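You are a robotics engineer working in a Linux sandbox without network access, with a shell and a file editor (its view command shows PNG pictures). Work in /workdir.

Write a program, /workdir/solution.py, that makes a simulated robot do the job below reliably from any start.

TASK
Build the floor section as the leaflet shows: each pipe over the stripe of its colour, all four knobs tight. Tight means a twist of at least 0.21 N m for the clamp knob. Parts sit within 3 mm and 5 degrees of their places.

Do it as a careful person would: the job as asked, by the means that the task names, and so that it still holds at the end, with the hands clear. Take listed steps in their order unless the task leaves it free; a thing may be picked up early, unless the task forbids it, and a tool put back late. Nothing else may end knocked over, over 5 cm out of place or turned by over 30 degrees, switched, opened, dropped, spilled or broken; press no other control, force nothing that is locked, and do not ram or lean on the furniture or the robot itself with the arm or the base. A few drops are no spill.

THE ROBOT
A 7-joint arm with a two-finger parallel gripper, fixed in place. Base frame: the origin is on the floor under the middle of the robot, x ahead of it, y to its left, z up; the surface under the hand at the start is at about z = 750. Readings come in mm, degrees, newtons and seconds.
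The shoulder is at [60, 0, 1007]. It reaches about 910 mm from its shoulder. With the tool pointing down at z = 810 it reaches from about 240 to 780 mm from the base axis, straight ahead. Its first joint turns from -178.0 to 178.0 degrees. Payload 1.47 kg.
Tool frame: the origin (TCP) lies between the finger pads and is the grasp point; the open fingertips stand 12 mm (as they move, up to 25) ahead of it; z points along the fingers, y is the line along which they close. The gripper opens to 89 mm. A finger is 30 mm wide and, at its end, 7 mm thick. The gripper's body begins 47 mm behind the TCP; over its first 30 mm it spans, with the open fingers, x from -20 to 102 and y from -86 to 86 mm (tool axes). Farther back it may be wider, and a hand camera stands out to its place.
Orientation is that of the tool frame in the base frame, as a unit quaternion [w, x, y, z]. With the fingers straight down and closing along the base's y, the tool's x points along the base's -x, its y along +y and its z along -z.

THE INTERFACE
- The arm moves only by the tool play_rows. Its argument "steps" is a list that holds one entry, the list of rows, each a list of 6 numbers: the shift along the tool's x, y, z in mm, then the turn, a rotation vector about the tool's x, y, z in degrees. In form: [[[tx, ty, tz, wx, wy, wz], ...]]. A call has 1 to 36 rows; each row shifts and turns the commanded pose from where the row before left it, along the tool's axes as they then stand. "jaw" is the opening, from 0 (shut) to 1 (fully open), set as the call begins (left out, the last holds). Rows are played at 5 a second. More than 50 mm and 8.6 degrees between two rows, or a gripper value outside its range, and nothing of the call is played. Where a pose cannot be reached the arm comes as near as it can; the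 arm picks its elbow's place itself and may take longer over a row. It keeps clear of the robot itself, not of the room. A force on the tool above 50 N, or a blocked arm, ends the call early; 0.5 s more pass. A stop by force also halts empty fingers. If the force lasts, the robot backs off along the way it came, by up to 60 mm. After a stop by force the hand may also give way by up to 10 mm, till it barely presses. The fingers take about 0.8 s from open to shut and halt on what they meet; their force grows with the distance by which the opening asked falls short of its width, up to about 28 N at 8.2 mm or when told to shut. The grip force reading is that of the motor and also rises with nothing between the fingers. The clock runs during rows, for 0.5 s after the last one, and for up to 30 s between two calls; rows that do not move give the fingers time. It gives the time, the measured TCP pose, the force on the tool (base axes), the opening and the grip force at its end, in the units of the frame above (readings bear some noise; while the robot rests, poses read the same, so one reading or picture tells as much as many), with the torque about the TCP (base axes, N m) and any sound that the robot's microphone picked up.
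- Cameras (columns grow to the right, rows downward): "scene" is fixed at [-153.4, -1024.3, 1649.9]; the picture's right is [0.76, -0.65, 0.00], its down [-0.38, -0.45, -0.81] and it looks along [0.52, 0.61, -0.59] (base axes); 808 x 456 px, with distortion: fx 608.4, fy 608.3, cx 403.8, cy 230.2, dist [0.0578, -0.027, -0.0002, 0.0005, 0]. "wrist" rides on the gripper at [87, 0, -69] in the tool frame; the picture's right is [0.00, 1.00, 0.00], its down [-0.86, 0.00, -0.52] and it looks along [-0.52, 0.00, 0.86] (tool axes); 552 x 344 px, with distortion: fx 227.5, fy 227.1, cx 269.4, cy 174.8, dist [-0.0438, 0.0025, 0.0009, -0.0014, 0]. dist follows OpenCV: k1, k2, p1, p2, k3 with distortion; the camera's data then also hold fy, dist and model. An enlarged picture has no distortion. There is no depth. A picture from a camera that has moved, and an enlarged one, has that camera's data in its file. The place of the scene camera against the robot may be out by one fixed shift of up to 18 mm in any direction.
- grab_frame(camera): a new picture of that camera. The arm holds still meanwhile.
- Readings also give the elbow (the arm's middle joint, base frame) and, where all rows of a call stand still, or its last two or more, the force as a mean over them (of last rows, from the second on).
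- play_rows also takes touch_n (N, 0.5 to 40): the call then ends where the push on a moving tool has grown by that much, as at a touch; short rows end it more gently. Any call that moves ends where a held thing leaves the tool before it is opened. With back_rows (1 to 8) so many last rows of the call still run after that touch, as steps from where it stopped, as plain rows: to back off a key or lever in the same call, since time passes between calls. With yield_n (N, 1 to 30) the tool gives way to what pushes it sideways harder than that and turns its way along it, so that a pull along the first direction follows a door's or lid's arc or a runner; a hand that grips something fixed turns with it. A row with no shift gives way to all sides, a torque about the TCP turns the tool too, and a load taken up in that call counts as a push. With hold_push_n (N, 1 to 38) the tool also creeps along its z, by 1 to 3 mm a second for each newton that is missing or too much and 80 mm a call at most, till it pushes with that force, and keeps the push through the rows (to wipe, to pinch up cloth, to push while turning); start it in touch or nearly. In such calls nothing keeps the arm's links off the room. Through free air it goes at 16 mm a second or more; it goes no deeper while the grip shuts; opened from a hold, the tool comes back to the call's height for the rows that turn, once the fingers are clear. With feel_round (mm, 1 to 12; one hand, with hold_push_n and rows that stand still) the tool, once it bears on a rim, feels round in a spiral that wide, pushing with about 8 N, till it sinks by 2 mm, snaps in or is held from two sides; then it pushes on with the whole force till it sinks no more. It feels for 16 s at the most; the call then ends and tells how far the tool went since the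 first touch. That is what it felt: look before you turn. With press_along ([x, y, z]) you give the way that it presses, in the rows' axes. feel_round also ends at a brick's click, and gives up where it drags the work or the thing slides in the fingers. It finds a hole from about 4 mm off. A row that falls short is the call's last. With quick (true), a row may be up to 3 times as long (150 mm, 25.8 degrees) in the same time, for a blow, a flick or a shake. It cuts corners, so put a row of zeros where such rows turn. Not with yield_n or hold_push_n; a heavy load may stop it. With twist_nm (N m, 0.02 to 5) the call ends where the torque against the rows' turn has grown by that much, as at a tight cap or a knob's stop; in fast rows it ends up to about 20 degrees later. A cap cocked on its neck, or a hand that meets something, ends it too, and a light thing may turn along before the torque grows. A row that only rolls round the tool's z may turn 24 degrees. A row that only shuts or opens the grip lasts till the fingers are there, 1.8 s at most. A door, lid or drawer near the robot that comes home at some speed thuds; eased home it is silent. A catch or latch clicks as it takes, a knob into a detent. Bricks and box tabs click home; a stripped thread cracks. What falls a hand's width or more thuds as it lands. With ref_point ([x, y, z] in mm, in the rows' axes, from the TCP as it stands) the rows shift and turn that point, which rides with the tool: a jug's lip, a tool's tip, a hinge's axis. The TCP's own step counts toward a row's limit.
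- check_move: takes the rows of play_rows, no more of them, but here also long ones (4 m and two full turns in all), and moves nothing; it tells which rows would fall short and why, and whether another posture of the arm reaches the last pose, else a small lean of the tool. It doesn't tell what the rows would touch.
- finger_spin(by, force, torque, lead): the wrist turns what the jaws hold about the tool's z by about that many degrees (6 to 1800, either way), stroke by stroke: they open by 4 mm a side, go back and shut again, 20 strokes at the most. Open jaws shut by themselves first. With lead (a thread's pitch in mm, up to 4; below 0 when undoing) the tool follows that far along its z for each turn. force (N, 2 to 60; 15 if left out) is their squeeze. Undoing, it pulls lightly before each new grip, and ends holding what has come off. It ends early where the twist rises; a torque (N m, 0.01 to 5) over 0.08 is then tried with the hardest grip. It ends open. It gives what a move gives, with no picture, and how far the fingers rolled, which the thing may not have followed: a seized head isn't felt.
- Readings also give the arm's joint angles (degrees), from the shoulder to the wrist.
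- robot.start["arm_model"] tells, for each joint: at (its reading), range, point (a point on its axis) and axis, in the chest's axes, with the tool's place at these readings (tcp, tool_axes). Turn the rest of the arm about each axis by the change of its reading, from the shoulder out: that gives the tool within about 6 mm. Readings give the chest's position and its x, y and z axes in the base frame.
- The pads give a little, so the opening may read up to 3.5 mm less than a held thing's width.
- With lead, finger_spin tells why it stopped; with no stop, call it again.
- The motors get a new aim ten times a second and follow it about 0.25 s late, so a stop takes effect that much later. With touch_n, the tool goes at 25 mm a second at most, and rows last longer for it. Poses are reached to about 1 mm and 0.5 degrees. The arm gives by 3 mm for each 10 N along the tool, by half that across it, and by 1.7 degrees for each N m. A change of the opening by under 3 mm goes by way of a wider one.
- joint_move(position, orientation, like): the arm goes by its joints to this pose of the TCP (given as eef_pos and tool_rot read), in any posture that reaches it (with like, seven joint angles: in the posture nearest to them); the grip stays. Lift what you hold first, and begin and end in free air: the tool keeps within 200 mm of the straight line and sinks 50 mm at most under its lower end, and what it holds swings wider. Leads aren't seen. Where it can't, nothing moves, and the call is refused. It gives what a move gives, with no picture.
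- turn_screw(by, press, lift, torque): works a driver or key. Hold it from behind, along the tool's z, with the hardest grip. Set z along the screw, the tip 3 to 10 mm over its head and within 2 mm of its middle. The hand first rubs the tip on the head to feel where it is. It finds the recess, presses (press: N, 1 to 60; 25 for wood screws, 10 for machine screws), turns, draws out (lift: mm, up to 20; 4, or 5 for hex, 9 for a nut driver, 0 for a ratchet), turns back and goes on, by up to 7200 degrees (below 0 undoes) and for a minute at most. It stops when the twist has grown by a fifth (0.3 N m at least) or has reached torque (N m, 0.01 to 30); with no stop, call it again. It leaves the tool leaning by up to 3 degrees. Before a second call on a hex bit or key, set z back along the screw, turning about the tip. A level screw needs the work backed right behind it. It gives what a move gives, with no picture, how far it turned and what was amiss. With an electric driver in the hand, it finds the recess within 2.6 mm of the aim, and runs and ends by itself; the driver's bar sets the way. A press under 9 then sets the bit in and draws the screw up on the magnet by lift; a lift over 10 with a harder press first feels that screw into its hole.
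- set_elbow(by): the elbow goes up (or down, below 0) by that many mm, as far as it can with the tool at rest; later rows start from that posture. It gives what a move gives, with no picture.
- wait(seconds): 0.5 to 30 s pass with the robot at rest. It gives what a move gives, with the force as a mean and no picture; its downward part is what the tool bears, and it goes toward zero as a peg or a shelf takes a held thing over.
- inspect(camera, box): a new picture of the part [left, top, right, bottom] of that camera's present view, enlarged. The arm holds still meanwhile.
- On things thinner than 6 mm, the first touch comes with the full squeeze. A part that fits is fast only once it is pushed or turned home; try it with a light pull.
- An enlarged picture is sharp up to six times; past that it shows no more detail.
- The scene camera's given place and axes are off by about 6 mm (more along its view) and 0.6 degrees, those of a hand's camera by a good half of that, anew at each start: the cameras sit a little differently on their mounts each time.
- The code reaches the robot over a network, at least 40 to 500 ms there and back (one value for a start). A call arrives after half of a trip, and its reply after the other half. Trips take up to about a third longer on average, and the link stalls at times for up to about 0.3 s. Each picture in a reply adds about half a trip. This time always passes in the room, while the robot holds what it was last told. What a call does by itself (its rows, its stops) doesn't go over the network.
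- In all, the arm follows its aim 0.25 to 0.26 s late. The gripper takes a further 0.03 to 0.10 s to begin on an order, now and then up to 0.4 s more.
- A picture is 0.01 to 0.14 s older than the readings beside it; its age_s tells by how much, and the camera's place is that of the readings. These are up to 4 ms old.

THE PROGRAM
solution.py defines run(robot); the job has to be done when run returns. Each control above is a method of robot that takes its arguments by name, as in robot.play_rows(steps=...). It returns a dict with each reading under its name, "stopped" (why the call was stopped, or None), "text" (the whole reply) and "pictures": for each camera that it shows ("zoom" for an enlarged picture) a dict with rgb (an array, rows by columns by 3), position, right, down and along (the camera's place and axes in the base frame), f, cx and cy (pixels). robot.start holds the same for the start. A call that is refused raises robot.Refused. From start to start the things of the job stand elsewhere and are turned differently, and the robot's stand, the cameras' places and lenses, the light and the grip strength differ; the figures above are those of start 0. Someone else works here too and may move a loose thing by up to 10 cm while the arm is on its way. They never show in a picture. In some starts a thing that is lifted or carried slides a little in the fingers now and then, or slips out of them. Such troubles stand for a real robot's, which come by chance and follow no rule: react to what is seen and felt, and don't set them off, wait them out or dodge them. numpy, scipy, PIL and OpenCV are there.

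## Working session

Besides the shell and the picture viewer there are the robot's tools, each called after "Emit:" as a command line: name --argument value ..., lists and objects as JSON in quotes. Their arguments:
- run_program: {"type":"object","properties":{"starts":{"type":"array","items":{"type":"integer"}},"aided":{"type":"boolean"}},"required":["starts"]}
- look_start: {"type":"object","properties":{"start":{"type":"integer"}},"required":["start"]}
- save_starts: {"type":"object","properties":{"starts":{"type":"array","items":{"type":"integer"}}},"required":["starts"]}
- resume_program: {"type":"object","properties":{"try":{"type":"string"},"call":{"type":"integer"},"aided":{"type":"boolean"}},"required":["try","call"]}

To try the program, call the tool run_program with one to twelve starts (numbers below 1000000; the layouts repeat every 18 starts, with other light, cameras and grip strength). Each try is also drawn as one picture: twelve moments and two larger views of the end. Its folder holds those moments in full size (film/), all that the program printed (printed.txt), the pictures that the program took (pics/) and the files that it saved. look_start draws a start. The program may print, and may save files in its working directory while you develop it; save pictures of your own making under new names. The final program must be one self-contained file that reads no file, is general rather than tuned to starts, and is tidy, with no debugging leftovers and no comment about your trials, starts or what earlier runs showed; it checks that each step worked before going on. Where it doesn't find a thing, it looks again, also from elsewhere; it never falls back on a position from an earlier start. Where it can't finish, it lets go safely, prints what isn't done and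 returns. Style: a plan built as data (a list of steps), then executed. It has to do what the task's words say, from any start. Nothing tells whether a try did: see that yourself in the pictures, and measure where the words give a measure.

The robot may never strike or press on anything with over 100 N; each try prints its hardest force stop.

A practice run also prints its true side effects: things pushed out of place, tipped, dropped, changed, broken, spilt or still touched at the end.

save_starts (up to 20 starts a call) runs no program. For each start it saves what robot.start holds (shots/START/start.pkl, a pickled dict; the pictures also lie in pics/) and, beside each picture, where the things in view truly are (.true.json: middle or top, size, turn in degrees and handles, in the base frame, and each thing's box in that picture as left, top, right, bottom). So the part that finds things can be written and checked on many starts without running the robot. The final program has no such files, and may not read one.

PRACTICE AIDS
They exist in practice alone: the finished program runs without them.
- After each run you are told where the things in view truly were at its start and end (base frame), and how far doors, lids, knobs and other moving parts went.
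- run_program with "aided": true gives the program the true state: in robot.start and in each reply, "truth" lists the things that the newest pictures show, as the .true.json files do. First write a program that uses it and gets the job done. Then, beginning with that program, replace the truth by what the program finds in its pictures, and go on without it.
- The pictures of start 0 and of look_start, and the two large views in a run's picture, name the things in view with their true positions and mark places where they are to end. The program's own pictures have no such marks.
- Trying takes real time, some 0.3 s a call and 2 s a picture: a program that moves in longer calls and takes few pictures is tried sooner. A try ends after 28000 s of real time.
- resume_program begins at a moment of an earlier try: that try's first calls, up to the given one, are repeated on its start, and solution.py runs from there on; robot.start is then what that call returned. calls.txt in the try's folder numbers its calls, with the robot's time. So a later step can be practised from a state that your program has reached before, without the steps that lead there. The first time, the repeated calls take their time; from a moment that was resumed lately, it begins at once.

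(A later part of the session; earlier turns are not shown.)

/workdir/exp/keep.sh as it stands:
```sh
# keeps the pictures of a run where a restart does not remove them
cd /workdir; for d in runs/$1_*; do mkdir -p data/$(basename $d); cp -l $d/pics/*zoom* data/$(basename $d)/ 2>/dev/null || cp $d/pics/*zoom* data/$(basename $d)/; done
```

Emit:
run_program --starts '[54,55,56,57,58,60,63,65,66,68,69,70]' --aided true

```text
start 54: the program ran to its end; ended at 4813 s after 1828 calls; force stops 0; side effects: none; picture: runs/026_start54/film.png
truly, at the start (base frame, mm): floor section base middle [568.0, -48.0, 808.0], turned -85.0 degrees; fluted dowel middle [420.0, 187.0, 770.0], turned 3.0 degrees; fluted dowel middle [442.0, 423.0, 770.0], turned -107.0 degrees; fluted dowel middle [760.0, 332.0, 770.0], turned -59.0 degrees; fluted dowel middle [492.0, 447.0, 770.0], turned 45.0 degrees; fluted dowel middle [474.0, 250.0, 770.0], turned 153.0 degrees; fluted dowel middle [555.0, 413.0, 770.0], turned -50.0 degrees; notched joist middle [542.0, 167.0, 781.0], turned -86.0 degrees; pipe guard middle [486.0, -413.0, 759.0], turned -95.0 degrees; notched joist middle [643.0, 257.0, 781.0], turned 78.0 degrees; pipe guard middle [647.0, -545.0, 759.0], turned 123.0 degrees; notched joist middle [615.0, 341.0, 781.0], turned -92.0 degrees; pipe guard middle [468.0, -507.0, 759.0], turned 6.0 degrees; red pipe middle [350.0, -45.0, 766.0], turned -90.0 degrees; blue pipe middle [396.0, -45.0, 766.0], turned -90.0 degrees; floor batten middle [516.0, -256.0, 759.0], turned -4.0 degrees
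truly, at the end (base frame, mm): floor section base middle [568.0, -46.0, 808.0], turned -85.0 degrees; notched joist middle [568.0, -47.0, 807.0], turned -85.0 degrees; pipe guard middle [557.0, 78.0, 832.0], turned -85.0 degrees; notched joist middle [578.0, -171.0, 807.0], turned -85.0 degrees; pipe guard middle [579.0, -171.0, 832.0], turned 95.0 degrees; notched joist middle [557.0, 78.0, 807.0], turned -85.0 degrees; pipe guard middle [568.0, -47.0, 832.0], turned 95.0 degrees; red pipe middle [550.0, -48.0, 830.0], turned -85.0 degrees; blue pipe middle [586.0, -45.0, 830.0], turned -85.0 degrees; floor batten middle [500.0, -53.0, 848.0], turned -85.0 degrees; floor batten middle [635.0, -40.0, 848.0], turned -85.0 degrees; clamp knob middle [630.0, 19.0, 867.0], turned 71.0 degrees; clamp knob middle [495.0, 7.0, 867.0], turned 71.0 degrees; clamp knob middle [641.0, -100.0, 867.0], turned -141.0 degrees; dowel stand middle [365.0, 270.0, 760.0], turned -90.0 degrees; pipe rest middle [373.0, -45.0, 757.0], turned -90.0 degrees
#1827 t4789 SKIPPED knob 4
#1828 t4812 Not done: tighten knob 1, tighten knob 2, tighten knob 3, tighten knob 4, inspect the section
calls 1828 pics 646 clock 4812.4 cpu 1031

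start 55: the program ran to its end; ended at 2515 s after 1265 calls; force stops 0; side effects: none; picture: runs/026_start55/film.png
truly, at the start (base frame, mm): floor section base middle [499.0, -110.0, 808.0], turned 90.0 degrees; fluted dowel middle [217.0, 127.0, 770.0], turned -100.0 degrees; fluted dowel middle [294.0, 356.0, 770.0], turned -5.0 degrees; fluted dowel middle [376.0, -116.0, 770.0], turned -79.0 degrees; fluted dowel middle [336.0, -18.0, 770.0], turned 15.0 degrees; fluted dowel middle [301.0, 428.0, 770.0], turned -19.0 degrees; fluted dowel middle [229.0, 275.0, 770.0], turned 160.0 degrees; notched joist middle [409.0, 128.0, 781.0], turned -85.0 degrees; pipe guard middle [664.0, -425.0, 759.0], turned -81.0 degrees; notched joist middle [471.0, 223.0, 781.0], turned -89.0 degrees; pipe guard middle [413.0, -502.0, 759.0], turned 62.0 degrees; notched joist middle [539.0, 390.0, 781.0], turned -42.0 degrees; pipe guard middle [279.0, -508.0, 759.0], turned 137.0 degrees; red pipe middle [250.0, -95.0, 766.0], turned -90.0 degrees; blue pipe middle [296.0, -95.0, 766.0], turned -90.0 degrees; floor batten middle [415.0, -303.0, 759.0], turned 0.0 degrees
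truly, at the end (base frame, mm): floor section base middle [499.0, -110.0, 808.0], turned 90.0 degrees; fluted dowel middle [413.0, -94.0, 781.0], turned 138.0 degrees; fluted dowel middle [559.0, -110.0, 778.0], turned 135.0 degrees; fluted dowel middle [439.0, -235.0, 778.0], turned -3.0 degrees; fluted dowel middle [559.0, -235.0, 778.0], turned 79.0 degrees; fluted dowel middle [439.0, 15.0, 778.0], turned -25.0 degrees; fluted dowel middle [439.0, -110.0, 778.0], turned 123.0 degrees; notched joist middle [409.0, 128.0, 781.0], turned -85.0 degrees; pipe guard middle [664.0, -425.0, 759.0], turned -81.0 degrees; notched joist middle [471.0, 223.0, 781.0], turned -89.0 degrees; pipe guard middle [413.0, -502.0, 759.0], turned 62.0 degrees; notched joist middle [539.0, 390.0, 781.0], turned -42.0 degrees; red pipe middle [250.0, -95.0, 766.0], turned -90.0 degrees; blue pipe middle [296.0, -95.0, 766.0], turned -90.0 degrees; floor batten middle [415.0, -303.0, 759.0], turned 0.0 degrees; floor batten middle [415.0, -387.0, 759.0], turned 1.0 degrees
#1264 t2509 SKIPPED dowel 6
#1265 t2515 Not done: fit joist 1, fit joist 2, fit joist 3, fit red pipe 1, fit blue pipe 1, fit guard 1, fit guard 2, fit guard 3, inspect pipes and guards, fit batten 1, fit batten 2, fit knob 1, fit knob 2, fit knob 3, fit knob 4, tighten knob 1, tighten knob 2, tighten knob 3, tighten knob 4, inspect the section
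calls 1265 pics 525 clock 2515.4 cpu 681

start 56: the program ran to its end; ended at 2119 s after 833 calls; force stops 0; side effects: none; picture: runs/026_start56/film.png
truly, at the start (base frame, mm): floor section base middle [444.0, 74.0, 808.0], turned -83.0 degrees; fluted dowel middle [217.0, 221.0, 770.0], turned -33.0 degrees; fluted dowel middle [361.0, 332.0, 770.0], turned -45.0 degrees; fluted dowel middle [342.0, 377.0, 770.0], turned 73.0 degrees; fluted dowel middle [248.0, 247.0, 770.0], turned 27.0 degrees; fluted dowel middle [501.0, 539.0, 770.0], turned -37.0 degrees; fluted dowel middle [348.0, 437.0, 770.0], turned 111.0 degrees; notched joist middle [460.0, 278.0, 781.0], turned -89.0 degrees; pipe guard middle [312.0, -421.0, 759.0], turned 144.0 degrees; notched joist middle [554.0, 348.0, 781.0], turned -90.0 degrees; pipe guard middle [464.0, -402.0, 759.0], turned 13.0 degrees; notched joist middle [479.0, 422.0, 781.0], turned -97.0 degrees; pipe guard middle [733.0, -341.0, 759.0], turned 58.0 degrees; red pipe middle [250.0, 55.0, 766.0], turned -90.0 degrees; blue pipe middle [296.0, 55.0, 766.0], turned -90.0 degrees; floor batten middle [396.0, -149.0, 759.0], turned 0.0 degrees
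truly, at the end (base frame, mm): floor section base middle [443.0, 76.0, 808.0], turned -84.0 degrees; notched joist middle [457.0, -47.0, 807.0], turned -84.0 degrees; pipe guard middle [458.0, -47.0, 832.0], turned -84.0 degrees; notched joist middle [429.0, 201.0, 807.0], turned -84.0 degrees; pipe guard middle [429.0, 200.0, 832.0], turned 97.0 degrees; notched joist middle [443.0, 77.0, 807.0], turned -84.0 degrees; pipe guard middle [443.0, 76.0, 832.0], turned 96.0 degrees; red pipe middle [425.0, 75.0, 830.0], turned -83.0 degrees; blue pipe middle [462.0, 78.0, 830.0], turned -84.0 degrees; floor batten middle [376.0, 69.0, 848.0], turned 96.0 degrees; floor batten middle [510.0, 84.0, 848.0], turned 96.0 degrees; clamp knob middle [504.0, 143.0, 867.0], turned 152.0 degrees; clamp knob middle [517.0, 24.0, 867.0], turned -126.0 degrees; clamp knob middle [369.0, 128.0, 867.0], turned 43.0 degrees; clamp knob middle [382.0, 9.0, 867.0], turned 64.0 degrees; leaflet middle [687.0, 60.0, 883.0], turned -89.0 degrees
calls 833 pics 207 clock 2118.7 cpu 181

start 57: the program ran to its end; ended at 4575 s after 1492 calls; force stops 0; side effects: none; picture: runs/026_start57/film.png
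truly, at the start (base frame, mm): floor section base middle [438.0, 15.0, 808.0], turned -92.0 degrees; fluted dowel middle [330.0, 264.0, 770.0], turned -110.0 degrees; fluted dowel middle [583.0, 216.0, 770.0], turned -6.0 degrees; fluted dowel middle [480.0, 467.0, 770.0], turned -130.0 degrees; fluted dowel middle [327.0, 198.0, 770.0], turned -124.0 degrees; fluted dowel middle [195.0, 81.0, 770.0], turned -130.0 degrees; fluted dowel middle [297.0, 331.0, 770.0], turned -53.0 degrees; notched joist middle [453.0, 229.0, 781.0], turned -82.0 degrees; pipe guard middle [319.0, -439.0, 759.0], turned -103.0 degrees; notched joist middle [609.0, 484.0, 781.0], turned -74.0 degrees; pipe guard middle [438.0, -398.0, 759.0], turned -91.0 degrees; notched joist middle [501.0, 387.0, 781.0], turned -82.0 degrees; pipe guard middle [613.0, -382.0, 759.0], turned 22.0 degrees; red pipe middle [244.0, 9.0, 766.0], turned -93.0 degrees; blue pipe middle [290.0, 6.0, 766.0], turned -93.0 degrees; floor batten middle [370.0, -202.0, 759.0], turned 0.0 degrees
truly, at the end (base frame, mm): floor section base middle [422.0, 34.0, 808.0], turned -91.0 degrees; notched joist middle [425.0, 159.0, 807.0], turned -91.0 degrees; pipe guard middle [427.0, 158.0, 832.0], turned -92.0 degrees; notched joist middle [419.0, -91.0, 807.0], turned 89.0 degrees; pipe guard middle [417.0, -90.0, 832.0], turned 89.0 degrees; notched joist middle [422.0, 34.0, 807.0], turned -91.0 degrees; pipe guard middle [424.0, 34.0, 832.0], turned 89.0 degrees; red pipe middle [404.0, 35.0, 830.0], turned -91.0 degrees; blue pipe middle [440.0, 34.0, 830.0], turned -91.0 degrees; floor batten middle [354.0, 36.0, 848.0], turned -91.0 degrees; floor batten middle [490.0, 33.0, 848.0], turned 89.0 degrees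; clamp knob middle [489.0, -27.0, 867.0], turned 82.0 degrees; clamp knob middle [491.0, 93.0, 867.0], turned -8.0 degrees; clamp knob middle [438.0, 274.0, 760.0], turned -54.0 degrees; clamp knob middle [355.0, 95.0, 871.0], turned 132.0 degrees; pipe rest middle [264.0, 7.0, 757.0], turned -94.0 degrees
#1491 t4564 SKIPPED red pipe 1
#1492 t4575 Not done: fit blue pipe 1, fit guard 1, fit guard 2, fit guard 3, fit knob 3, fit knob 4, tighten knob 1, tighten knob 2, tighten knob 3, tighten knob 4, inspect the section
calls 1492 pics 517 clock 4574.6 cpu 1096

start 58: the program ran to its end; ended at 4101 s after 1452 calls; force stops 0; side effects: none; picture: runs/026_start58/film.png
truly, at the start (base frame, mm): floor section base middle [427.0, 64.0, 808.0], turned -90.0 degrees; fluted dowel middle [218.0, 304.0, 770.0], turned -35.0 degrees; fluted dowel middle [237.0, 521.0, 770.0], turned -123.0 degrees; fluted dowel middle [213.0, 352.0, 770.0], turned -49.0 degrees; fluted dowel middle [285.0, 483.0, 770.0], turned -7.0 degrees; fluted dowel middle [222.0, 558.0, 770.0], turned -79.0 degrees; fluted dowel middle [556.0, 185.0, 770.0], turned 16.0 degrees; notched joist middle [465.0, 287.0, 781.0], turned -89.0 degrees; pipe guard middle [290.0, -358.0, 759.0], turned -163.0 degrees; notched joist middle [486.0, 349.0, 781.0], turned -86.0 degrees; pipe guard middle [383.0, -415.0, 759.0], turned 170.0 degrees; notched joist middle [510.0, 488.0, 781.0], turned 76.0 degrees; pipe guard middle [637.0, -359.0, 759.0], turned 57.0 degrees; red pipe middle [205.0, -45.0, 758.0], turned -92.0 degrees; blue pipe middle [296.0, 55.0, 766.0], turned -90.0 degrees; floor batten middle [413.0, -165.0, 759.0], turned 1.0 degrees
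truly, at the end (base frame, mm): floor section base middle [428.0, 64.0, 808.0], turned -90.0 degrees; notched joist middle [426.0, 189.0, 807.0], turned -89.0 degrees; pipe guard middle [427.0, 189.0, 832.0], turned -89.0 degrees; notched joist middle [428.0, 64.0, 807.0], turned -90.0 degrees; pipe guard middle [430.0, -62.0, 832.0], turned -90.0 degrees; notched joist middle [429.0, -61.0, 807.0], turned 90.0 degrees; pipe guard middle [427.0, 64.0, 832.0], turned 90.0 degrees; red pipe middle [409.0, 64.0, 830.0], turned 91.0 degrees; blue pipe middle [446.0, 64.0, 830.0], turned -89.0 degrees; floor batten middle [360.0, 64.0, 848.0], turned 90.0 degrees; floor batten middle [495.0, 65.0, 848.0], turned 90.0 degrees; clamp knob middle [359.0, 124.0, 867.0], turned 35.0 degrees; clamp knob middle [426.0, 149.0, 838.0], turned -164.0 degrees; clamp knob middle [495.0, 124.0, 867.0], turned -124.0 degrees; clamp knob middle [496.0, 4.0, 867.0], turned -104.0 degrees; dowel stand middle [265.0, 370.0, 760.0], turned -90.0 degrees
#1451 t4099 SKIPPED knob 4
#1452 t4100 Not done: tighten knob 1, tighten knob 2, tighten knob 3, tighten knob 4, inspect the section
calls 1452 pics 533 clock 4100.4 cpu 922

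start 60: the program ran to its end; ended at 2612 s after 910 calls; force stops 0; side effects: none; picture: runs/026_start60/film.png
truly, at the start (base frame, mm): floor section base middle [473.0, 42.0, 808.0], turned -89.0 degrees; fluted dowel middle [246.0, 440.0, 770.0], turned 158.0 degrees; fluted dowel middle [514.0, 434.0, 770.0], turned -128.0 degrees; fluted dowel middle [352.0, 439.0, 770.0], turned 118.0 degrees; fluted dowel middle [319.0, 194.0, 770.0], turned 60.0 degrees; fluted dowel middle [216.0, 103.0, 770.0], turned 118.0 degrees; fluted dowel middle [308.0, 306.0, 770.0], turned 123.0 degrees; notched joist middle [465.0, 237.0, 781.0], turned -89.0 degrees; pipe guard middle [269.0, -398.0, 759.0], turned -72.0 degrees; notched joist middle [463.0, 318.0, 781.0], turned -80.0 degrees; pipe guard middle [400.0, -445.0, 759.0], turned -170.0 degrees; notched joist middle [318.0, 511.0, 781.0], turned -85.0 degrees; pipe guard middle [618.0, -430.0, 759.0], turned 119.0 degrees; red pipe middle [268.0, -6.0, 766.0], turned -92.0 degrees; blue pipe middle [314.0, -7.0, 766.0], turned -92.0 degrees; floor batten middle [393.0, -217.0, 759.0], turned 0.0 degrees
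truly, at the end (base frame, mm): floor section base middle [473.0, 42.0, 808.0], turned -89.0 degrees; notched joist middle [472.0, 167.0, 807.0], turned -89.0 degrees; pipe guard middle [472.0, 167.0, 832.0], turned -89.0 degrees; notched joist middle [474.0, 41.0, 807.0], turned -89.0 degrees; pipe guard middle [472.0, 41.0, 832.0], turned -89.0 degrees; notched joist middle [475.0, -84.0, 807.0], turned -89.0 degrees; pipe guard middle [476.0, -83.0, 832.0], turned -89.0 degrees; red pipe middle [456.0, 42.0, 830.0], turned -89.0 degrees; blue pipe middle [492.0, 43.0, 830.0], turned 91.0 degrees; floor batten middle [541.0, 43.0, 848.0], turned 91.0 degrees; floor batten middle [405.0, 41.0, 848.0], turned 91.0 degrees; clamp knob middle [540.0, 102.0, 867.0], turned 8.0 degrees; clamp knob middle [404.0, 101.0, 867.0], turned 131.0 degrees; clamp knob middle [542.0, -18.0, 867.0], turned 12.0 degrees; clamp knob middle [406.0, -19.0, 867.0], turned 148.0 degrees; leaflet middle [689.0, 30.0, 883.0], turned -88.0 degrees
calls 910 pics 227 clock 2611.5 cpu 271

start 63: the program ran to its end; ended at 2516 s after 981 calls; force stops 0; side effects: none; picture: runs/026_start63/film.png
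truly, at the start (base frame, mm): floor section base middle [467.0, 147.0, 808.0], turned -88.0 degrees; fluted dowel middle [418.0, 423.0, 770.0], turned -169.0 degrees; fluted dowel middle [551.0, 673.0, 770.0], turned -48.0 degrees; fluted dowel middle [328.0, 573.0, 770.0], turned 153.0 degrees; fluted dowel middle [209.0, 440.0, 770.0], turned 78.0 degrees; fluted dowel middle [614.0, 528.0, 770.0], turned -34.0 degrees; fluted dowel middle [301.0, 610.0, 770.0], turned 21.0 degrees; notched joist middle [551.0, 398.0, 781.0], turned -94.0 degrees; pipe guard middle [310.0, -284.0, 759.0], turned 89.0 degrees; notched joist middle [520.0, 480.0, 781.0], turned -94.0 degrees; pipe guard middle [466.0, -279.0, 759.0], turned 9.0 degrees; notched joist middle [465.0, 543.0, 781.0], turned -89.0 degrees; pipe guard middle [611.0, -325.0, 759.0], turned 114.0 degrees; red pipe middle [275.0, 167.0, 766.0], turned -91.0 degrees; blue pipe middle [321.0, 166.0, 766.0], turned -91.0 degrees; floor batten middle [403.0, -48.0, 759.0], turned 0.0 degrees
truly, at the end (base frame, mm): floor section base middle [466.0, 146.0, 808.0], turned -89.0 degrees; notched joist middle [467.0, 146.0, 807.0], turned -89.0 degrees; pipe guard middle [467.0, 146.0, 832.0], turned 91.0 degrees; notched joist middle [464.0, 271.0, 807.0], turned -89.0 degrees; pipe guard middle [463.0, 271.0, 832.0], turned 92.0 degrees; notched joist middle [470.0, 21.0, 807.0], turned -89.0 degrees; pipe guard middle [471.0, 21.0, 832.0], turned 91.0 degrees; red pipe middle [449.0, 148.0, 830.0], turned -89.0 degrees; blue pipe middle [485.0, 146.0, 830.0], turned 91.0 degrees; floor batten middle [399.0, 145.0, 848.0], turned 91.0 degrees; floor batten middle [534.0, 148.0, 848.0], turned -89.0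 degrees; clamp knob middle [400.0, 85.0, 867.0], turned -151.0 degrees; clamp knob middle [536.0, 88.0, 867.0], turned -120.0 degrees; clamp knob middle [533.0, 208.0, 867.0], turned -155.0 degrees; clamp knob middle [397.0, 205.0, 867.0], turned -95.0 degrees; leaflet middle [702.0, 133.0, 883.0], turned -93.0 degrees
calls 981 pics 249 clock 2516.2 cpu 244

start 65: the program ran to its end; ended at 2361 s after 946 calls; force stops 0; side effects: none; picture: runs/026_start65/film.png
truly, at the start (base frame, mm): floor section base middle [503.0, 107.0, 808.0], turned -93.0 degrees; fluted dowel middle [407.0, 590.0, 770.0], turned 3.0 degrees; fluted dowel middle [404.0, 558.0, 770.0], turned -5.0 degrees; fluted dowel middle [359.0, 318.0, 770.0], turned -81.0 degrees; fluted dowel middle [441.0, 294.0, 770.0], turned -2.0 degrees; fluted dowel middle [656.0, 583.0, 770.0], turned 5.0 degrees; fluted dowel middle [268.0, 250.0, 770.0], turned -150.0 degrees; notched joist middle [504.0, 348.0, 781.0], turned -94.0 degrees; pipe guard middle [402.0, -269.0, 759.0], turned 95.0 degrees; notched joist middle [484.0, 421.0, 781.0], turned -86.0 degrees; pipe guard middle [464.0, -385.0, 759.0], turned -25.0 degrees; notched joist middle [492.0, 504.0, 781.0], turned -91.0 degrees; pipe guard middle [782.0, -163.0, 759.0], turned 168.0 degrees; red pipe middle [300.0, 105.0, 766.0], turned -90.0 degrees; blue pipe middle [346.0, 105.0, 766.0], turned -90.0 degrees; floor batten middle [449.0, -105.0, 759.0], turned -3.0 degrees
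truly, at the end (base frame, mm): floor section base middle [503.0, 107.0, 808.0], turned -93.0 degrees; notched joist middle [509.0, 232.0, 807.0], turned -93.0 degrees; pipe guard middle [510.0, 232.0, 832.0], turned 87.0 degrees; notched joist middle [504.0, 107.0, 807.0], turned -93.0 degrees; pipe guard middle [504.0, 107.0, 832.0], turned 88.0 degrees; notched joist middle [498.0, -18.0, 807.0], turned -93.0 degrees; pipe guard middle [498.0, -18.0, 832.0], turned -93.0 degrees; red pipe middle [486.0, 108.0, 830.0], turned -92.0 degrees; blue pipe middle [521.0, 107.0, 830.0], turned -92.0 degrees; floor batten middle [436.0, 111.0, 848.0], turned 87.0 degrees; floor batten middle [571.0, 104.0, 848.0], turned 87.0 degrees; clamp knob middle [574.0, 164.0, 867.0], turned 101.0 degrees; clamp knob middle [568.0, 44.0, 867.0], turned 82.0 degrees; clamp knob middle [438.0, 170.0, 867.0], turned -76.0 degrees; clamp knob middle [432.0, 50.0, 867.0], turned 22.0 degrees; leaflet middle [750.0, 187.0, 883.0], turned -94.0 degrees
calls 946 pics 248 clock 2360.8 cpu 255

start 66: the program ran to its end; ended at 860 s after 456 calls; force stops 0; side effects: none; picture: runs/026_start66/film.png
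truly, at the start (base frame, mm): floor section base middle [496.0, 69.0, 808.0], turned -97.0 degrees; fluted dowel middle [470.0, 477.0, 770.0], turned 142.0 degrees; fluted dowel middle [275.0, 312.0, 770.0], turned -142.0 degrees; fluted dowel middle [311.0, 242.0, 770.0], turned -108.0 degrees; fluted dowel middle [262.0, 247.0, 770.0], turned -107.0 degrees; fluted dowel middle [251.0, 67.0, 770.0], turned 128.0 degrees; fluted dowel middle [272.0, 562.0, 770.0], turned 9.0 degrees; notched joist middle [509.0, 288.0, 781.0], turned -90.0 degrees; pipe guard middle [398.0, -429.0, 759.0], turned -36.0 degrees; notched joist middle [560.0, 362.0, 781.0], turned -82.0 degrees; pipe guard middle [544.0, -359.0, 759.0], turned -177.0 degrees; notched joist middle [592.0, 436.0, 781.0], turned -87.0 degrees; pipe guard middle [691.0, -354.0, 759.0], turned 27.0 degrees; red pipe middle [300.0, 55.0, 766.0], turned -90.0 degrees; blue pipe middle [346.0, 55.0, 766.0], turned -90.0 degrees; floor batten middle [447.0, -161.0, 759.0], turned -2.0 degrees
truly, at the end (base frame, mm): floor section base middle [496.0, 69.0, 808.0], turned -97.0 degrees; fluted dowel middle [541.0, -63.0, 778.0], turned -140.0 degrees; fluted dowel middle [436.0, 76.0, 778.0], turned -170.0 degrees; fluted dowel middle [556.0, 62.0, 778.0], turned -40.0 degrees; fluted dowel middle [422.0, -48.0, 778.0], turned -54.0 degrees; notched joist middle [510.0, 192.0, 807.0], turned -97.0 degrees; pipe guard middle [398.0, -429.0, 759.0], turned -36.0 degrees; notched joist middle [525.0, 39.0, 809.0], turned 85.0 degrees; pipe guard middle [544.0, -359.0, 759.0], turned -177.0 degrees; notched joist middle [618.0, 481.0, 781.0], turned -100.0 degrees; red pipe middle [300.0, 55.0, 766.0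], turned -90.0 degrees; blue pipe middle [346.0, 55.0, 766.0], turned -90.0 degrees; floor batten middle [447.0, -161.0, 759.0], turned -2.0 degrees; floor batten middle [484.0, -236.0, 759.0], turned 1.0 degrees; clamp knob middle [367.0, 261.0, 760.0], turned -179.0 degrees; clamp knob middle [397.0, 352.0, 760.0], turned -7.0 degrees
#455 t859 SKIPPED joist 2
#456 t860 Not done: fit joist 3, fit red pipe 1, fit blue pipe 1, fit guard 1, fit guard 2, fit guard 3, inspect pipes and guards, fit batten 1, fit batten 2, fit knob 1, fit knob 2, fit knob 3, fit knob 4, tighten knob 1, tighten knob 2, tighten knob 3, tighten knob 4, inspect the section
calls 456 pics 127 clock 859.9 cpu 127

start 68: the program ran to its end; ended at 2679 s after 1237 calls; force stops 0; side effects: none; picture: runs/026_start68/film.png
truly, at the start (base frame, mm): floor section base middle [477.0, -51.0, 808.0], turned -91.0 degrees; fluted dowel middle [332.0, 157.0, 770.0], turned -22.0 degrees; fluted dowel middle [293.0, 417.0, 770.0], turned 21.0 degrees; fluted dowel middle [295.0, 148.0, 770.0], turned 174.0 degrees; fluted dowel middle [307.0, 373.0, 770.0], turned -44.0 degrees; fluted dowel middle [427.0, 132.0, 770.0], turned -49.0 degrees; fluted dowel middle [196.0, 208.0, 770.0], turned 27.0 degrees; notched joist middle [465.0, 187.0, 781.0], turned -89.0 degrees; pipe guard middle [278.0, -446.0, 759.0], turned -145.0 degrees; notched joist middle [533.0, 253.0, 781.0], turned -93.0 degrees; pipe guard middle [493.0, -436.0, 759.0], turned 72.0 degrees; notched joist middle [552.0, 375.0, 781.0], turned -91.0 degrees; pipe guard middle [554.0, -531.0, 759.0], turned 1.0 degrees; red pipe middle [240.0, -50.0, 766.0], turned -91.0 degrees; blue pipe middle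 [286.0, -50.0, 766.0], turned -91.0 degrees; floor batten middle [380.0, -261.0, 759.0], turned -3.0 degrees
truly, at the end (base frame, mm): floor section base middle [477.0, -51.0, 808.0], turned -91.0 degrees; notched joist middle [479.0, 75.0, 807.0], turned -91.0 degrees; notched joist middle [477.0, -50.0, 807.0], turned -91.0 degrees; pipe guard middle [480.0, 74.0, 832.0], turned 89.0 degrees; notched joist middle [476.0, -175.0, 807.0], turned -91.0 degrees; pipe guard middle [477.0, -51.0, 832.0], turned 90.0 degrees; red pipe middle [459.0, -49.0, 830.0], turned -91.0 degrees; blue pipe middle [496.0, -51.0, 830.0], turned -91.0 degrees; floor batten middle [381.0, -262.0, 759.0], turned -3.0 degrees; floor batten middle [426.0, -339.0, 759.0], turned 0.0 degrees; clamp knob middle [383.0, 361.0, 760.0], turned -94.0 degrees; clamp knob middle [405.0, 251.0, 760.0], turned 85.0 degrees; clamp knob middle [323.0, 296.0, 760.0], turned -67.0 degrees; clamp knob middle [251.0, 444.0, 760.0], turned -76.0 degrees; dowel stand middle [265.0, 270.0, 760.0], turned -90.0 degrees; pipe rest middle [263.0, -50.0, 757.0], turned -91.0 degrees
#1236 t2648 SKIPPED guard 3
#1237 t2679 Not done: inspect pipes and guards, fit batten 1, fit batten 2, fit knob 1, fit knob 2, fit knob 3, fit knob 4, tighten knob 1, tighten knob 2, tighten knob 3, tighten knob 4, inspect the section
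calls 1237 pics 481 clock 2679.1 cpu 1185

start 69: the program ran to its end; ended at 2010 s after 859 calls; force stops 0; side effects: none; picture: runs/026_start69/film.png
truly, at the start (base frame, mm): floor section base middle [445.0, 57.0, 808.0], turned -87.0 degrees; fluted dowel middle [637.0, 434.0, 770.0], turned -23.0 degrees; fluted dowel middle [381.0, 243.0, 770.0], turned 139.0 degrees; fluted dowel middle [256.0, 490.0, 770.0], turned 101.0 degrees; fluted dowel middle [218.0, 291.0, 770.0], turned -33.0 degrees; fluted dowel middle [382.0, 518.0, 770.0], turned -162.0 degrees; fluted dowel middle [300.0, 547.0, 770.0], turned -87.0 degrees; notched joist middle [458.0, 296.0, 781.0], turned -87.0 degrees; pipe guard middle [242.0, -290.0, 759.0], turned 8.0 degrees; notched joist middle [531.0, 379.0, 781.0], turned -86.0 degrees; pipe guard middle [309.0, -411.0, 759.0], turned -45.0 degrees; notched joist middle [465.0, 443.0, 781.0], turned -89.0 degrees; pipe guard middle [596.0, -341.0, 759.0], turned -168.0 degrees; red pipe middle [246.0, 78.0, 766.0], turned -85.0 degrees; blue pipe middle [292.0, 82.0, 766.0], turned -85.0 degrees; floor batten middle [370.0, -152.0, 759.0], turned -1.0 degrees
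truly, at the end (base frame, mm): floor section base middle [445.0, 57.0, 808.0], turned -87.0 degrees; notched joist middle [439.0, 181.0, 807.0], turned -88.0 degrees; notched joist middle [445.0, 58.0, 807.0], turned -87.0 degrees; pipe guard middle [440.0, 181.0, 832.0], turned 92.0 degrees; notched joist middle [450.0, -68.0, 807.0], turned -87.0 degrees; pipe guard middle [532.0, -401.0, 759.0], turned -90.0 degrees; red pipe middle [427.0, 57.0, 830.0], turned -88.0 degrees; blue pipe middle [463.0, 58.0, 830.0], turned 92.0 degrees; floor batten middle [372.0, -149.0, 759.0], turned 1.0 degrees; floor batten middle [484.0, -242.0, 759.0], turned 177.0 degrees; clamp knob middle [334.0, 386.0, 760.0], turned 172.0 degrees; clamp knob middle [328.0, 475.0, 760.0], turned -177.0 degrees; clamp knob middle [383.0, 584.0, 760.0], turned -129.0 degrees; clamp knob middle [316.0, 602.0, 760.0], turned -15.0 degrees
#858 t1996 SKIPPED guard 2
#859 t2010 Not done: fit guard 3, inspect pipes and guards, fit batten 1, fit batten 2, fit knob 1, fit knob 2, fit knob 3, fit knob 4, tighten knob 1, tighten knob 2, tighten knob 3, tighten knob 4, inspect the section
calls 859 pics 273 clock 2010.1 cpu 574

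start 70: the program ran to its end; ended at 444 s after 233 calls; force stops 0; side effects: none; picture: runs/026_start70/film.png
truly, at the start (base frame, mm): floor section base middle [496.0, 20.0, 808.0], turned -95.0 degrees; fluted dowel middle [360.0, 252.0, 755.0], turned 141.0 degrees; fluted dowel middle [474.0, 469.0, 770.0], turned -111.0 degrees; fluted dowel middle [428.0, 302.0, 770.0], turned 139.0 degrees; fluted dowel middle [456.0, 512.0, 770.0], turned 120.0 degrees; fluted dowel middle [377.0, 239.0, 770.0], turned 179.0 degrees; fluted dowel middle [272.0, 202.0, 770.0], turned -175.0 degrees; notched joist middle [567.0, 225.0, 781.0], turned 94.0 degrees; pipe guard middle [385.0, -462.0, 759.0], turned 50.0 degrees; notched joist middle [618.0, 294.0, 781.0], turned -90.0 degrees; pipe guard middle [521.0, -414.0, 759.0], turned 140.0 degrees; notched joist middle [466.0, 351.0, 781.0], turned -92.0 degrees; pipe guard middle [715.0, -392.0, 759.0], turned 137.0 degrees; red pipe middle [306.0, 17.0, 766.0], turned -90.0 degrees; blue pipe middle [352.0, 17.0, 766.0], turned -90.0 degrees; floor batten middle [450.0, -200.0, 759.0], turned 2.0 degrees
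truly, at the end (base frame, mm): floor section base middle [496.0, 20.0, 808.0], turned -95.0 degrees; fluted dowel middle [280.0, 520.0, 755.0], turned 171.0 degrees; fluted dowel middle [556.0, 14.0, 778.0], turned 104.0 degrees; fluted dowel middle [545.0, -110.0, 778.0], turned -45.0 degrees; fluted dowel middle [566.0, 139.0, 778.0], turned -71.0 degrees; fluted dowel middle [447.0, 150.0, 778.0], turned -92.0 degrees; notched joist middle [567.0, 225.0, 781.0], turned 94.0 degrees; pipe guard middle [385.0, -462.0, 759.0], turned 50.0 degrees; notched joist middle [618.0, 294.0, 781.0], turned -90.0 degrees; pipe guard middle [521.0, -414.0, 759.0], turned 140.0 degrees; notched joist middle [466.0, 351.0, 781.0], turned -92.0 degrees; pipe guard middle [715.0, -392.0, 759.0], turned 137.0 degrees; red pipe middle [306.0, 17.0, 766.0], turned -90.0 degrees; blue pipe middle [352.0, 17.0, 766.0], turned -90.0 degrees; floor batten middle [450.0, -200.0, 759.0], turned 2.0 degrees; floor batten middle [427.0, -292.0, 759.0], turned 8.0 degrees
#232 t443 SKIPPED dowel 6
#233 t444 Not done: fit joist 1, fit joist 2, fit joist 3, fit red pipe 1, fit blue pipe 1, fit guard 1, fit guard 2, fit guard 3, inspect pipes and guards, fit batten 1, fit batten 2, fit knob 1, fit knob 2, fit knob 3, fit knob 4, tighten knob 1, tighten knob 2, tighten knob 3, tighten knob 4, inspect the section
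calls 233 pics 73 clock 444.0 cpu 139
```

```bash
cd /workdir; ls runs | grep 026; sh exp/keep.sh 026; cat exp/sm.py; grep -c DROPPED runs/026_*/log.txt
```

```text
026_start54
026_start55
026_start56
026_start57
026_start58
026_start60
026_start63
026_start65
026_start66
026_start68
026_start69
026_start70
# compact story of a run: python3 exp/sm.py NNN [starts]
import sys,glob,re
for d in sorted(glob.glob(f'/workdir/runs/{sys.argv[1]}_start*'),key=lambda s:int(s.split('start')[1])):
    if len(sys.argv)>2 and d.split('start')[1] not in sys.argv[2:]: continue
    out=[]; nrev=0; last=None
    for l in open(d+'/log.txt'):
        m=re.match(r'#(\d+) t(\d+) (\w+) (.*)',l)
        if not m: continue
        n,t,w,r=m.groups()
        if w=='review': nrev+=1; continue
        if w=='DROPPED': s='DROP '+re.sub(r'\.\d','',r)
        elif w=='set_down': s='set'
        elif w=='PRINT' and r.endswith(': done'):
            if last is None: continue
            s='OK '+r[4:-6]
        elif w=='PRINT' and 'harness' not in r:
            s=re.sub(r'stopped in row \d+: the held thing left the tool.*','SLIP',r)[:60].replace('the part','part').replace('fit ','')
        else: continue
        if nrev: out.append(f'{nrev}rev'); nrev=0
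        if out and out[-1].endswith(s): continue
        out.append(f'#{n} {s}'); last=None if s.startswith('OK') else 1
    print('==',d.split('/')[-1],f't{t}','; '.join(out))
runs/026_start54/log.txt:6
runs/026_start55/log.txt:2
runs/026_start56/log.txt:4
runs/026_start57/log.txt:4
runs/026_start58/log.txt:4
runs/026_start60/log.txt:4
runs/026_start63/log.txt:8
runs/026_start65/log.txt:5
runs/026_start66/log.txt:1
runs/026_start68/log.txt:2
runs/026_start69/log.txt:4
runs/026_start70/log.txt:0
```

```bash
cd /workdir; python3 exp/sm.py 026
```

```text
== 026_start54 t4812 #91 DROP dowel from [474 249 811]; 3rev; #181 dowel 2: part is not to be seen in its place; #211 set; 1rev; #228 dowel 2: it does not go in; #258 set; 2rev; #285 dowel 2: it does not go in; #315 set; 2rev; #341 dowel 2: it does not go in; #373 OK dowel 2; #426 set; 1rev; #466 OK dowel 5; 2rev; #496 set; 1rev; #554 OK dowel 6; #565 DROP joist from [557  76 923]; 2rev; #604 OK joist 1; #633 set; 1rev; #670 OK joist 3; #681 DROP red pipe from [350.  -44 826]; 1rev; #717 OK red pipe 1; #788 set; #792 DROP guard from [ 591 -528.   844]; 1rev; #824 OK guard 3; 1rev; #921 DROP knob from [ 641 -102  902]; 2rev; #943 knob 2: the hand can't get at part; 2rev; #965 knob 2: the hand can't get at part; 2rev; #985 knob 2: the hand can't get at part; 1rev; #995 knob 2: the hand can't get at part; #1016 OK knob 2; #1027 DROP knob from [601 261 864]; 2rev; #1059 set; 1rev; #1084 set; #1112 OK knob 3; 4rev; #1154 knob 4: the hand can't get at part; 3rev; #1186 knob 4: the hand can't get at part; 4rev; #1257 knob 4: no such part is to be seen; 6rev; #1351 knob 4: the hand can't get at part; 6rev; #1448 knob 4: no such part is to be seen; 3rev; #1508 knob 4: no such part is to be seen; 5rev; #1590 knob 4: no such part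 is to be seen; 7rev; #1697 knob 4: no such part is to be seen; 3rev; #1756 knob 4: no such part is to be seen; 4rev; #1827 knob 4: no such part is to be seen; #1827 SKIPPED knob 4; #1828 Not done: tighten knob 1, tighten knob 2, tighten knob 3, ti
== 026_start55 t2515 #122 DROP dowel from [430 -75 912]; 4rev; #173 dowel 3: the hand touched something 31 mm above the grip; 2rev; #201 dowel 3: the hand touched something 27 mm above the grip; 2rev; #229 dowel 3: the hand touched something 29 mm above the grip; 2rev; #257 dowel 3: the hand touched something 28 mm above the grip; 1rev; #273 dowel 3: the hand touched something 29 mm above the grip; #299 OK dowel 3; #310 DROP dowel from [560 -68 912. ]; 2rev; #331 dowel 4: the hand can't get at part; 1rev; #348 dowel 4: the hand touched something 7 mm above the grip; 2rev; #368 dowel 4: the hand can't get at part; 1rev; #384 dowel 4: the hand touched something 6 mm above the grip; 2rev; #405 dowel 4: the hand can't get at part; 2rev; #425 dowel 4: the hand can't get at part; #448 OK dowel 4; 4rev; #544 dowel 6: no such part is to be seen; 4rev; #615 dowel 6: no such part is to be seen; 6rev; #710 dowel 6: no such part is to be seen; 4rev; #780 dowel 6: no such part is to be seen; 5rev; #861 dowel 6: no such part is to be seen; 6rev; #956 dowel 6: no such part is to be seen; 4rev; #1026 dowel 6: no such part is to be seen; 4rev; #1098 dowel 6: no such part is to be seen; 6rev; #1194 dowel 6: no such part is to be seen; 4rev; #1264 dowel 6: no such part is to be seen; #1264 SKIPPED dowel 6; #1265 Not done: joist 1, joist 2, joist 3, red pip
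== 026_start56 t2119 #215 DROP joist from [451 250 923]; 2rev; #257 OK joist 1; #285 set; #289 DROP joist from [488.  332 916]; 2rev; #320 set; 1rev; #339 joist 3: the spot chosen for a new grip is not bare; #348 set; 1rev; #375 set; #401 OK joist 3; #458 DROP guard from [470 146 901]; 2rev; #499 OK guard 1; 1rev; #686 DROP knob from [603 523 801]; 2rev; #720 set; 1rev; #746 set; #774 OK knob 4; 1rev; #833 The floor section is built.
== 026_start57 t4575 1rev; #146 DROP dowel from [297 330 833]; 2rev; #192 OK dowel 4; #334 DROP blue pipe from [371  14 900]; 1rev; #356 set; #382 OK blue pipe 1; #394 DROP guard from [ 508 -245  860]; 2rev; #426 guard 1: SLIP; 3rev; #467 guard 1: the fingers closed to 0 mm, not to 44; #486 OK guard 1; #516 set; 1rev; #556 set; 1rev; #580 set; 1rev; #605 set; 1rev; #629 set; 1rev; #653 set; 1rev; #678 set; 1rev; #702 guard 3: SLIP; 2rev; #743 OK guard 3; 1rev; #805 DROP knob from [469 218 902]; 2rev; #847 OK knob 1; 1rev; #914 knob 3: the knob does not take on its thread; 6rev; #979 red pipe 1: the hand can't get at part; 2rev; #1001 red pipe 1: the hand can't get at part; 3rev; #1064 red pipe 1: no such part is to be seen; 4rev; #1133 red pipe 1: no such part is to be seen; 5rev; #1185 red pipe 1: the hand can't get at part; 9rev; #1310 red pipe 1: no such part is to be seen; 3rev; #1370 red pipe 1: no such part is to be seen; 4rev; #1439 red pipe 1: no such part is to be seen; 5rev; #1491 red pipe 1: the hand can't get at part; #1491 SKIPPED red pipe 1; #1492 Not done: blue pipe 1, guard 1, guard 2, gua
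== 026_start58 t4100 #290 DROP blue pipe from [295  54 898]; 1rev; #327 OK blue pipe 1; 1rev; #388 guard 3: the fingers closed to 0 mm, not to 44; #409 OK guard 3; 1rev; #432 DROP batten from [ 497 -195  868]; 1rev; #465 OK batten 1; #499 DROP knob from [494 124 902]; 4rev; #541 knob 1: the hand can't get at part; 2rev; #561 knob 1: the hand can't get at part; 1rev; #571 knob 1: the hand can't get at part; #594 OK knob 1; #627 DROP knob from [394 303 878]; 2rev; #658 set; 1rev; #683 set; #711 OK knob 3; 3rev; #741 knob 4: the hand can't get at part; 5rev; #822 knob 4: no such part is to be seen; 4rev; #892 knob 4: no such part is to be seen; 5rev; #975 knob 4: no such part is to be seen; 5rev; #1059 knob 4: no such part is to be seen; 4rev; #1129 knob 4: no such part is to be seen; 6rev; #1224 knob 4: no such part is to be seen; 4rev; #1297 knob 4: no such part is to be seen; 4rev; #1367 knob 4: no such part is to be seen; 5rev; #1450 knob 4: no such part is to be seen; #1451 SKIPPED knob 4; #1452 Not done: tighten knob 1, tighten knob 2, tighten knob 3, ti
== 026_start60 t2612 #368 DROP guard from [ 598 -307  861]; 4rev; #425 guard 3: the fingers closed to 28 mm, not to 80; #434 set; 1rev; #460 set; 1rev; #487 set; 1rev; #513 set; 1rev; #540 set; 1rev; #565 set; #593 OK guard 3; 1rev; #660 DROP knob from [484 166 902]; 1rev; #695 OK knob 1; #747 set; #751 DROP knob from [601 441 845]; 2rev; #783 set; #811 OK knob 4; #811 DROP (pushed) blue pipe 1 by -7; #828 OK ten knob 1; 1rev; #886 blue pipe 1: part sits 2.5 mm from its place; #899 OK blue pipe 1; 1rev; #910 The floor section is built.
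== 026_start63 t2516 #69 DROP dowel from [417 422 833]; 2rev; #112 OK dowel 1; #122 DROP dowel from [328 572 811]; 2rev; #168 OK dowel 2; #259 set; #287 OK dowel 6; #450 DROP guard from [491  -0 901]; 2rev; #486 OK red pipe 1; #495 set; 1rev; #535 set; 1rev; #573 OK guard 3; 1rev; #596 DROP batten from [499 137 900]; 1rev; #629 OK batten 1; #640 DROP batten from [409 -31 901]; 1rev; #673 OK batten 2; #684 DROP knob from [361 362 853. ]; 2rev; #729 OK knob 1; #785 set; #788 DROP knob from [359 385 885]; 2rev; #818 set; 1rev; #844 set; 1rev; #870 set; #899 OK knob 4; #899 DROP (pushed) blue pipe 1 by 7; #918 OK ten knob 1; 2rev; #981 The floor section is built.
== 026_start65 t2361 #217 DROP joist from [503 347 881]; 1rev; #249 OK joist 1; 1rev; #441 DROP batten from [ 448 -104  852]; 1rev; #473 OK batten 2; #485 DROP knob from [550 200 902]; 10rev; #620 set; #646 OK knob 1; #657 DROP knob from [401 485 855]; 2rev; #703 OK knob 2; #713 set; 1rev; #739 set; 1rev; #767 set; #794 OK knob 3; #803 set; #807 DROP knob from [488 553 845]; 2rev; #840 set; 1rev; #866 set; #894 OK knob 4; 1rev; #946 The floor section is built.
== 026_start66 t860 #229 DROP joist from [512  99.  923]; 2rev; #267 joist 2: part is not to be made out in the fingers; #268 set; #291 joist 2: part is not to be made out in the fingers; #292 set; #315 joist 2: part is not to be made out in the fingers; #316 set; #337 joist 2: part is not to be made out in the fingers; #338 set; 1rev; #361 joist 2: the fingers closed to 0 mm, not to 38; #379 joist 2: part is not to be made out in the fingers; #380 set; 2rev; #410 joist 2: part is not where it was seen before; #426 joist 2: part is not to be made out in the fingers; #427 set; #449 joist 2: part is not to be made out in the fingers; #450 set; #455 SKIPPED joist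 2; #456 Not done: joist 3, red pipe 1, blue pipe 1, 
== 026_start68 t2679 1rev; #104 DROP dowel from [355 140 912. ]; 2rev; #149 OK dowel 2; #229 set; 1rev; #274 OK dowel 6; #405 DROP guard from [ 461 -194  901]; 3rev; #450 red pipe 1: part sits 2.9 mm from its place; #462 OK red pipe 1; 4rev; #566 guard 3: no such part is to be seen; 6rev; #657 guard 3: no such part is to be seen; 6rev; #747 guard 3: no such part is to be seen; 3rev; #806 guard 3: no such part is to be seen; 4rev; #876 guard 3: no such part is to be seen; 5rev; #958 guard 3: no such part is to be seen; 3rev; #1016 guard 3: no such part is to be seen; 4rev; #1086 guard 3: no such part is to be seen; 6rev; #1177 guard 3: no such part is to be seen; 3rev; #1236 guard 3: no such part is to be seen; #1236 SKIPPED guard 3; #1237 Not done: inspect pipes and guards, batten 1, batten
== 026_start69 t2010 #183 DROP dowel from [477 179 912]; 2rev; #238 OK dowel 6; #250 DROP joist from [458.  295 908]; 1rev; #282 OK joist 1; #336 DROP red pipe from [315  82 900]; 1rev; #359 set; #386 OK red pipe 1; #420 DROP guard from [458  23 901]; 4rev; #463 guard 1: the hand can't get at part; 1rev; #473 guard 1: the hand can't get at part; 2rev; #493 guard 1: the hand can't get at part; 1rev; #503 guard 1: the hand can't get at part; #511 guard 1: SLIP; 2rev; #556 OK guard 1; #566 set; 1rev; #592 set; 2rev; #629 guard 2: the fingers closed to 2 mm, not to 18; 4rev; #709 set; #712 guard 2: SLIP; 2rev; #739 guard 2: part is not where it was seen before; 1rev; #752 guard 2: part is not where it was seen before; #760 guard 2: SLIP; 2rev; #791 set; 3rev; #833 guard 2: part is not where it was seen before; #842 set; 1rev; #858 SKIPPED guard 2; #859 Not done: guard 3, inspect pipes and guards, batten 
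== 026_start70 t444 1rev; #197 set; 1rev; #216 dowel 6: there is no clear way for the hand; #232 SKIPPED dowel 6; #233 Not done: joist 1, joist 2, joist 3, red pip
```

```bash
cd /workdir; grep -v '^   #' runs/026_start70/log.txt | cut -c1-260 | tail -32; grep '^   #' runs/026_start70/log.txt | tail -22 | cut -c1-220
```

```text
#173 t299 check_hold dowel still 1.00 [ 0.   0.1 -0.6] r0.0 slid 1.00 [ 0.   0.1 -0.6] r0.0  TRUE-est [ 0.3  0.  -0.2] tilt 1
#175 t302 check_hold dowel still 1.00 [-0.   0.1  0.1] r-0.1 slid 1.00 [-0.   0.1  0.1] r-0.1  TRUE-est [-0.1 -0.4 -0.7] tilt 0
#175 t302 mark 1.00 n 32 [-0.4 -0.3]
#180 t307 home_in [-0.39, -0.55, 0.08, 0.15, -0.14, -0.07] aim [ 0.7 -2.3  0.4  0.2 -0.  -0.2]
#181 t310 peck (0, 0) gap 0.7 end -2.0
#187 t317 track_base True [495.35, 19.71, -94.85]
#187 t317 seat_fit dowel 5 views 1 sup 0.94 n 16 d [-0.1  0.9  0. ]
#187 t317 PRINT fit dowel 5: done
#192 t328 aim_at dowel sup 1.00 n 49
#197 t339 take dowel at [360.  251.3 754.9  37.3 104.6 104.6] cost 0.0 held [-11.9   0.   20.7 -69.1  69.4 -69.3] TRUE-est [0.  0.7 0.1] tilt 90
#197 t339 set_down at [280.  520.  755.1   9.6 122.6 122.6] tool [576.1  67.3 775.8  13.6  -0.1  -0.1]
#213 t368 review 5 views at [280.4 519.5] r165 5s GONE [] UNBUILT [] NEW dowel [280.1 519.8 754.9] y-9 t90 0.87 TRUE-est [-0.1  0.2  0.1] tilt 90 MISSING []
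#216 t386 aim_at dowel sup 1.00 n 49
#216 t386 PRINT fit dowel 6: there is no clear way for the hand
#218 t394 aim_at dowel sup 1.00 n 49
#218 t394 PRINT fit dowel 6: there is no clear way for the hand
#220 t403 aim_at dowel sup 1.00 n 49
#220 t403 PRINT fit dowel 6: there is no clear way for the hand
#222 t407 aim_at dowel sup 1.00 n 49
#222 t407 PRINT fit dowel 6: there is no clear way for the hand
#224 t414 aim_at dowel sup 1.00 n 49
#224 t414 PRINT fit dowel 6: there is no clear way for the hand
#226 t421 aim_at dowel sup 1.00 n 49
#226 t421 PRINT fit dowel 6: there is no clear way for the hand
#228 t428 aim_at dowel sup 1.00 n 49
#228 t428 PRINT fit dowel 6: there is no clear way for the hand
#230 t435 aim_at dowel sup 1.00 n 49
#230 t435 PRINT fit dowel 6: there is no clear way for the hand
#232 t443 aim_at dowel sup 1.00 n 49
#232 t443 PRINT fit dowel 6: there is no clear way for the hand
#232 t443 PRINT SKIPPED dowel 6
#233 t444 PRINT Not done: fit joist 1, fit joist 2, fit joist 3, fit red pipe 1, fit blue pipe 1, fit guard 1, fit guard 2, fit guard 3, inspect pipes and guards, fit batten 1, fit batten 2, fit knob 1, fit knob 2, fit knob 3, fit knob 4, tighten knob 1, tight
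   #198 t341 play_rows 10 {} [279.9, 532.8, 863.2] F[0.9, -0.3, 0.0] op9.6 g26.1 
   #199 t342 play_rows 2 {} [280.3, 530.5, 816.3] F[-0.8, -0.2, 0.9] op9.6 g25.7 
   #200 t346 play_rows 13 {'touch_n': 2} [282.2, 531.3, 775.5] F[1.3, 0.8, -0.2] op9.6 g26.0 ['stopped in row 13: TOUCH']
   #201 t347 play_rows 1 {'jaw': 0.1865168539325843} [282.1, 531.3, 775.4] F[0.2, -0.6, -0.1] op16.7 g0.1 
   #202 t349 play_rows 6 {} [281.5, 529.8, 859.8] F[0.5, 0.2, 0.8] op16.7 g0.1 
   #203 t353 play_rows 19 {} [294.2, 526.5, 902.7] F[-1.0, 0.0, -0.5] op16.7 g0.2 
   #205 t355 joint_move  {} [293.9, 526.5, 904.3] F[0.3, 0.7, -0.3] op16.7 g0.1 
   #206 t358 play_rows 14 {} [287.6, 507.1, 903.4] F[0.1, 0.1, 0.3] op16.7 g0.1 
   #208 t362 play_rows 12 {} [259.7, 470.3, 894.8] F[-0.1, 0.1, -0.1] op16.7 g0.1 
   #210 t365 play_rows 12 {} [266.1, 517.2, 904.2] F[0.3, -0.4, 1.1] op16.7 g0.0 
   #212 t368 play_rows 14 {} [276.2, 534.6, 903.9] F[-0.4, 0.2, 0.0] op16.7 g0.1 
   #214 t381 joint_move  {} [275.9, 534.4, 904.7] F[-0.2, 1.0, 0.0] op16.7 g0.0 
   #215 t386 play_rows 25 {} [272.0, 467.7, 863.3] F[0.2, 0.6, 0.0] op16.7 g0.0 
   #217 t394 play_rows 3 {} [272.4, 466.7, 863.5] F[-0.3, -0.9, -0.5] op16.7 g0.0 
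   #219 t403 play_rows 3 {} [272.4, 466.7, 863.4] F[0.9, -0.1, -0.5] op16.7 g0.0 
   #221 t407 play_rows 3 {} [272.4, 466.7, 864.6] F[1.0, 0.7, -0.3] op16.7 g0.0 
   #223 t414 play_rows 3 {} [271.9, 467.5, 864.3] F[-0.3, -0.5, -0.7] op16.7 g0.1 
   #225 t421 play_rows 3 {} [272.3, 467.0, 864.6] F[0.0, 0.3, -0.2] op16.7 g0.0 
   #227 t428 play_rows 3 {} [272.3, 467.0, 864.5] F[0.5, 0.0, 0.3] op16.7 g0.1 
   #229 t435 play_rows 3 {} [271.4, 466.5, 864.6] F[0.0, -0.1, 0.7] op16.7 g0.1 
   #231 t443 play_rows 3 {} [272.2, 466.9, 864.5] F[0.4, -1.0, 0.1] op16.7 g0.1 
   #233 t444 play_rows 1 {} [271.4, 465.8, 903.8] F[-0.1, -0.7, -1.1] op16.7 g0.0 
```

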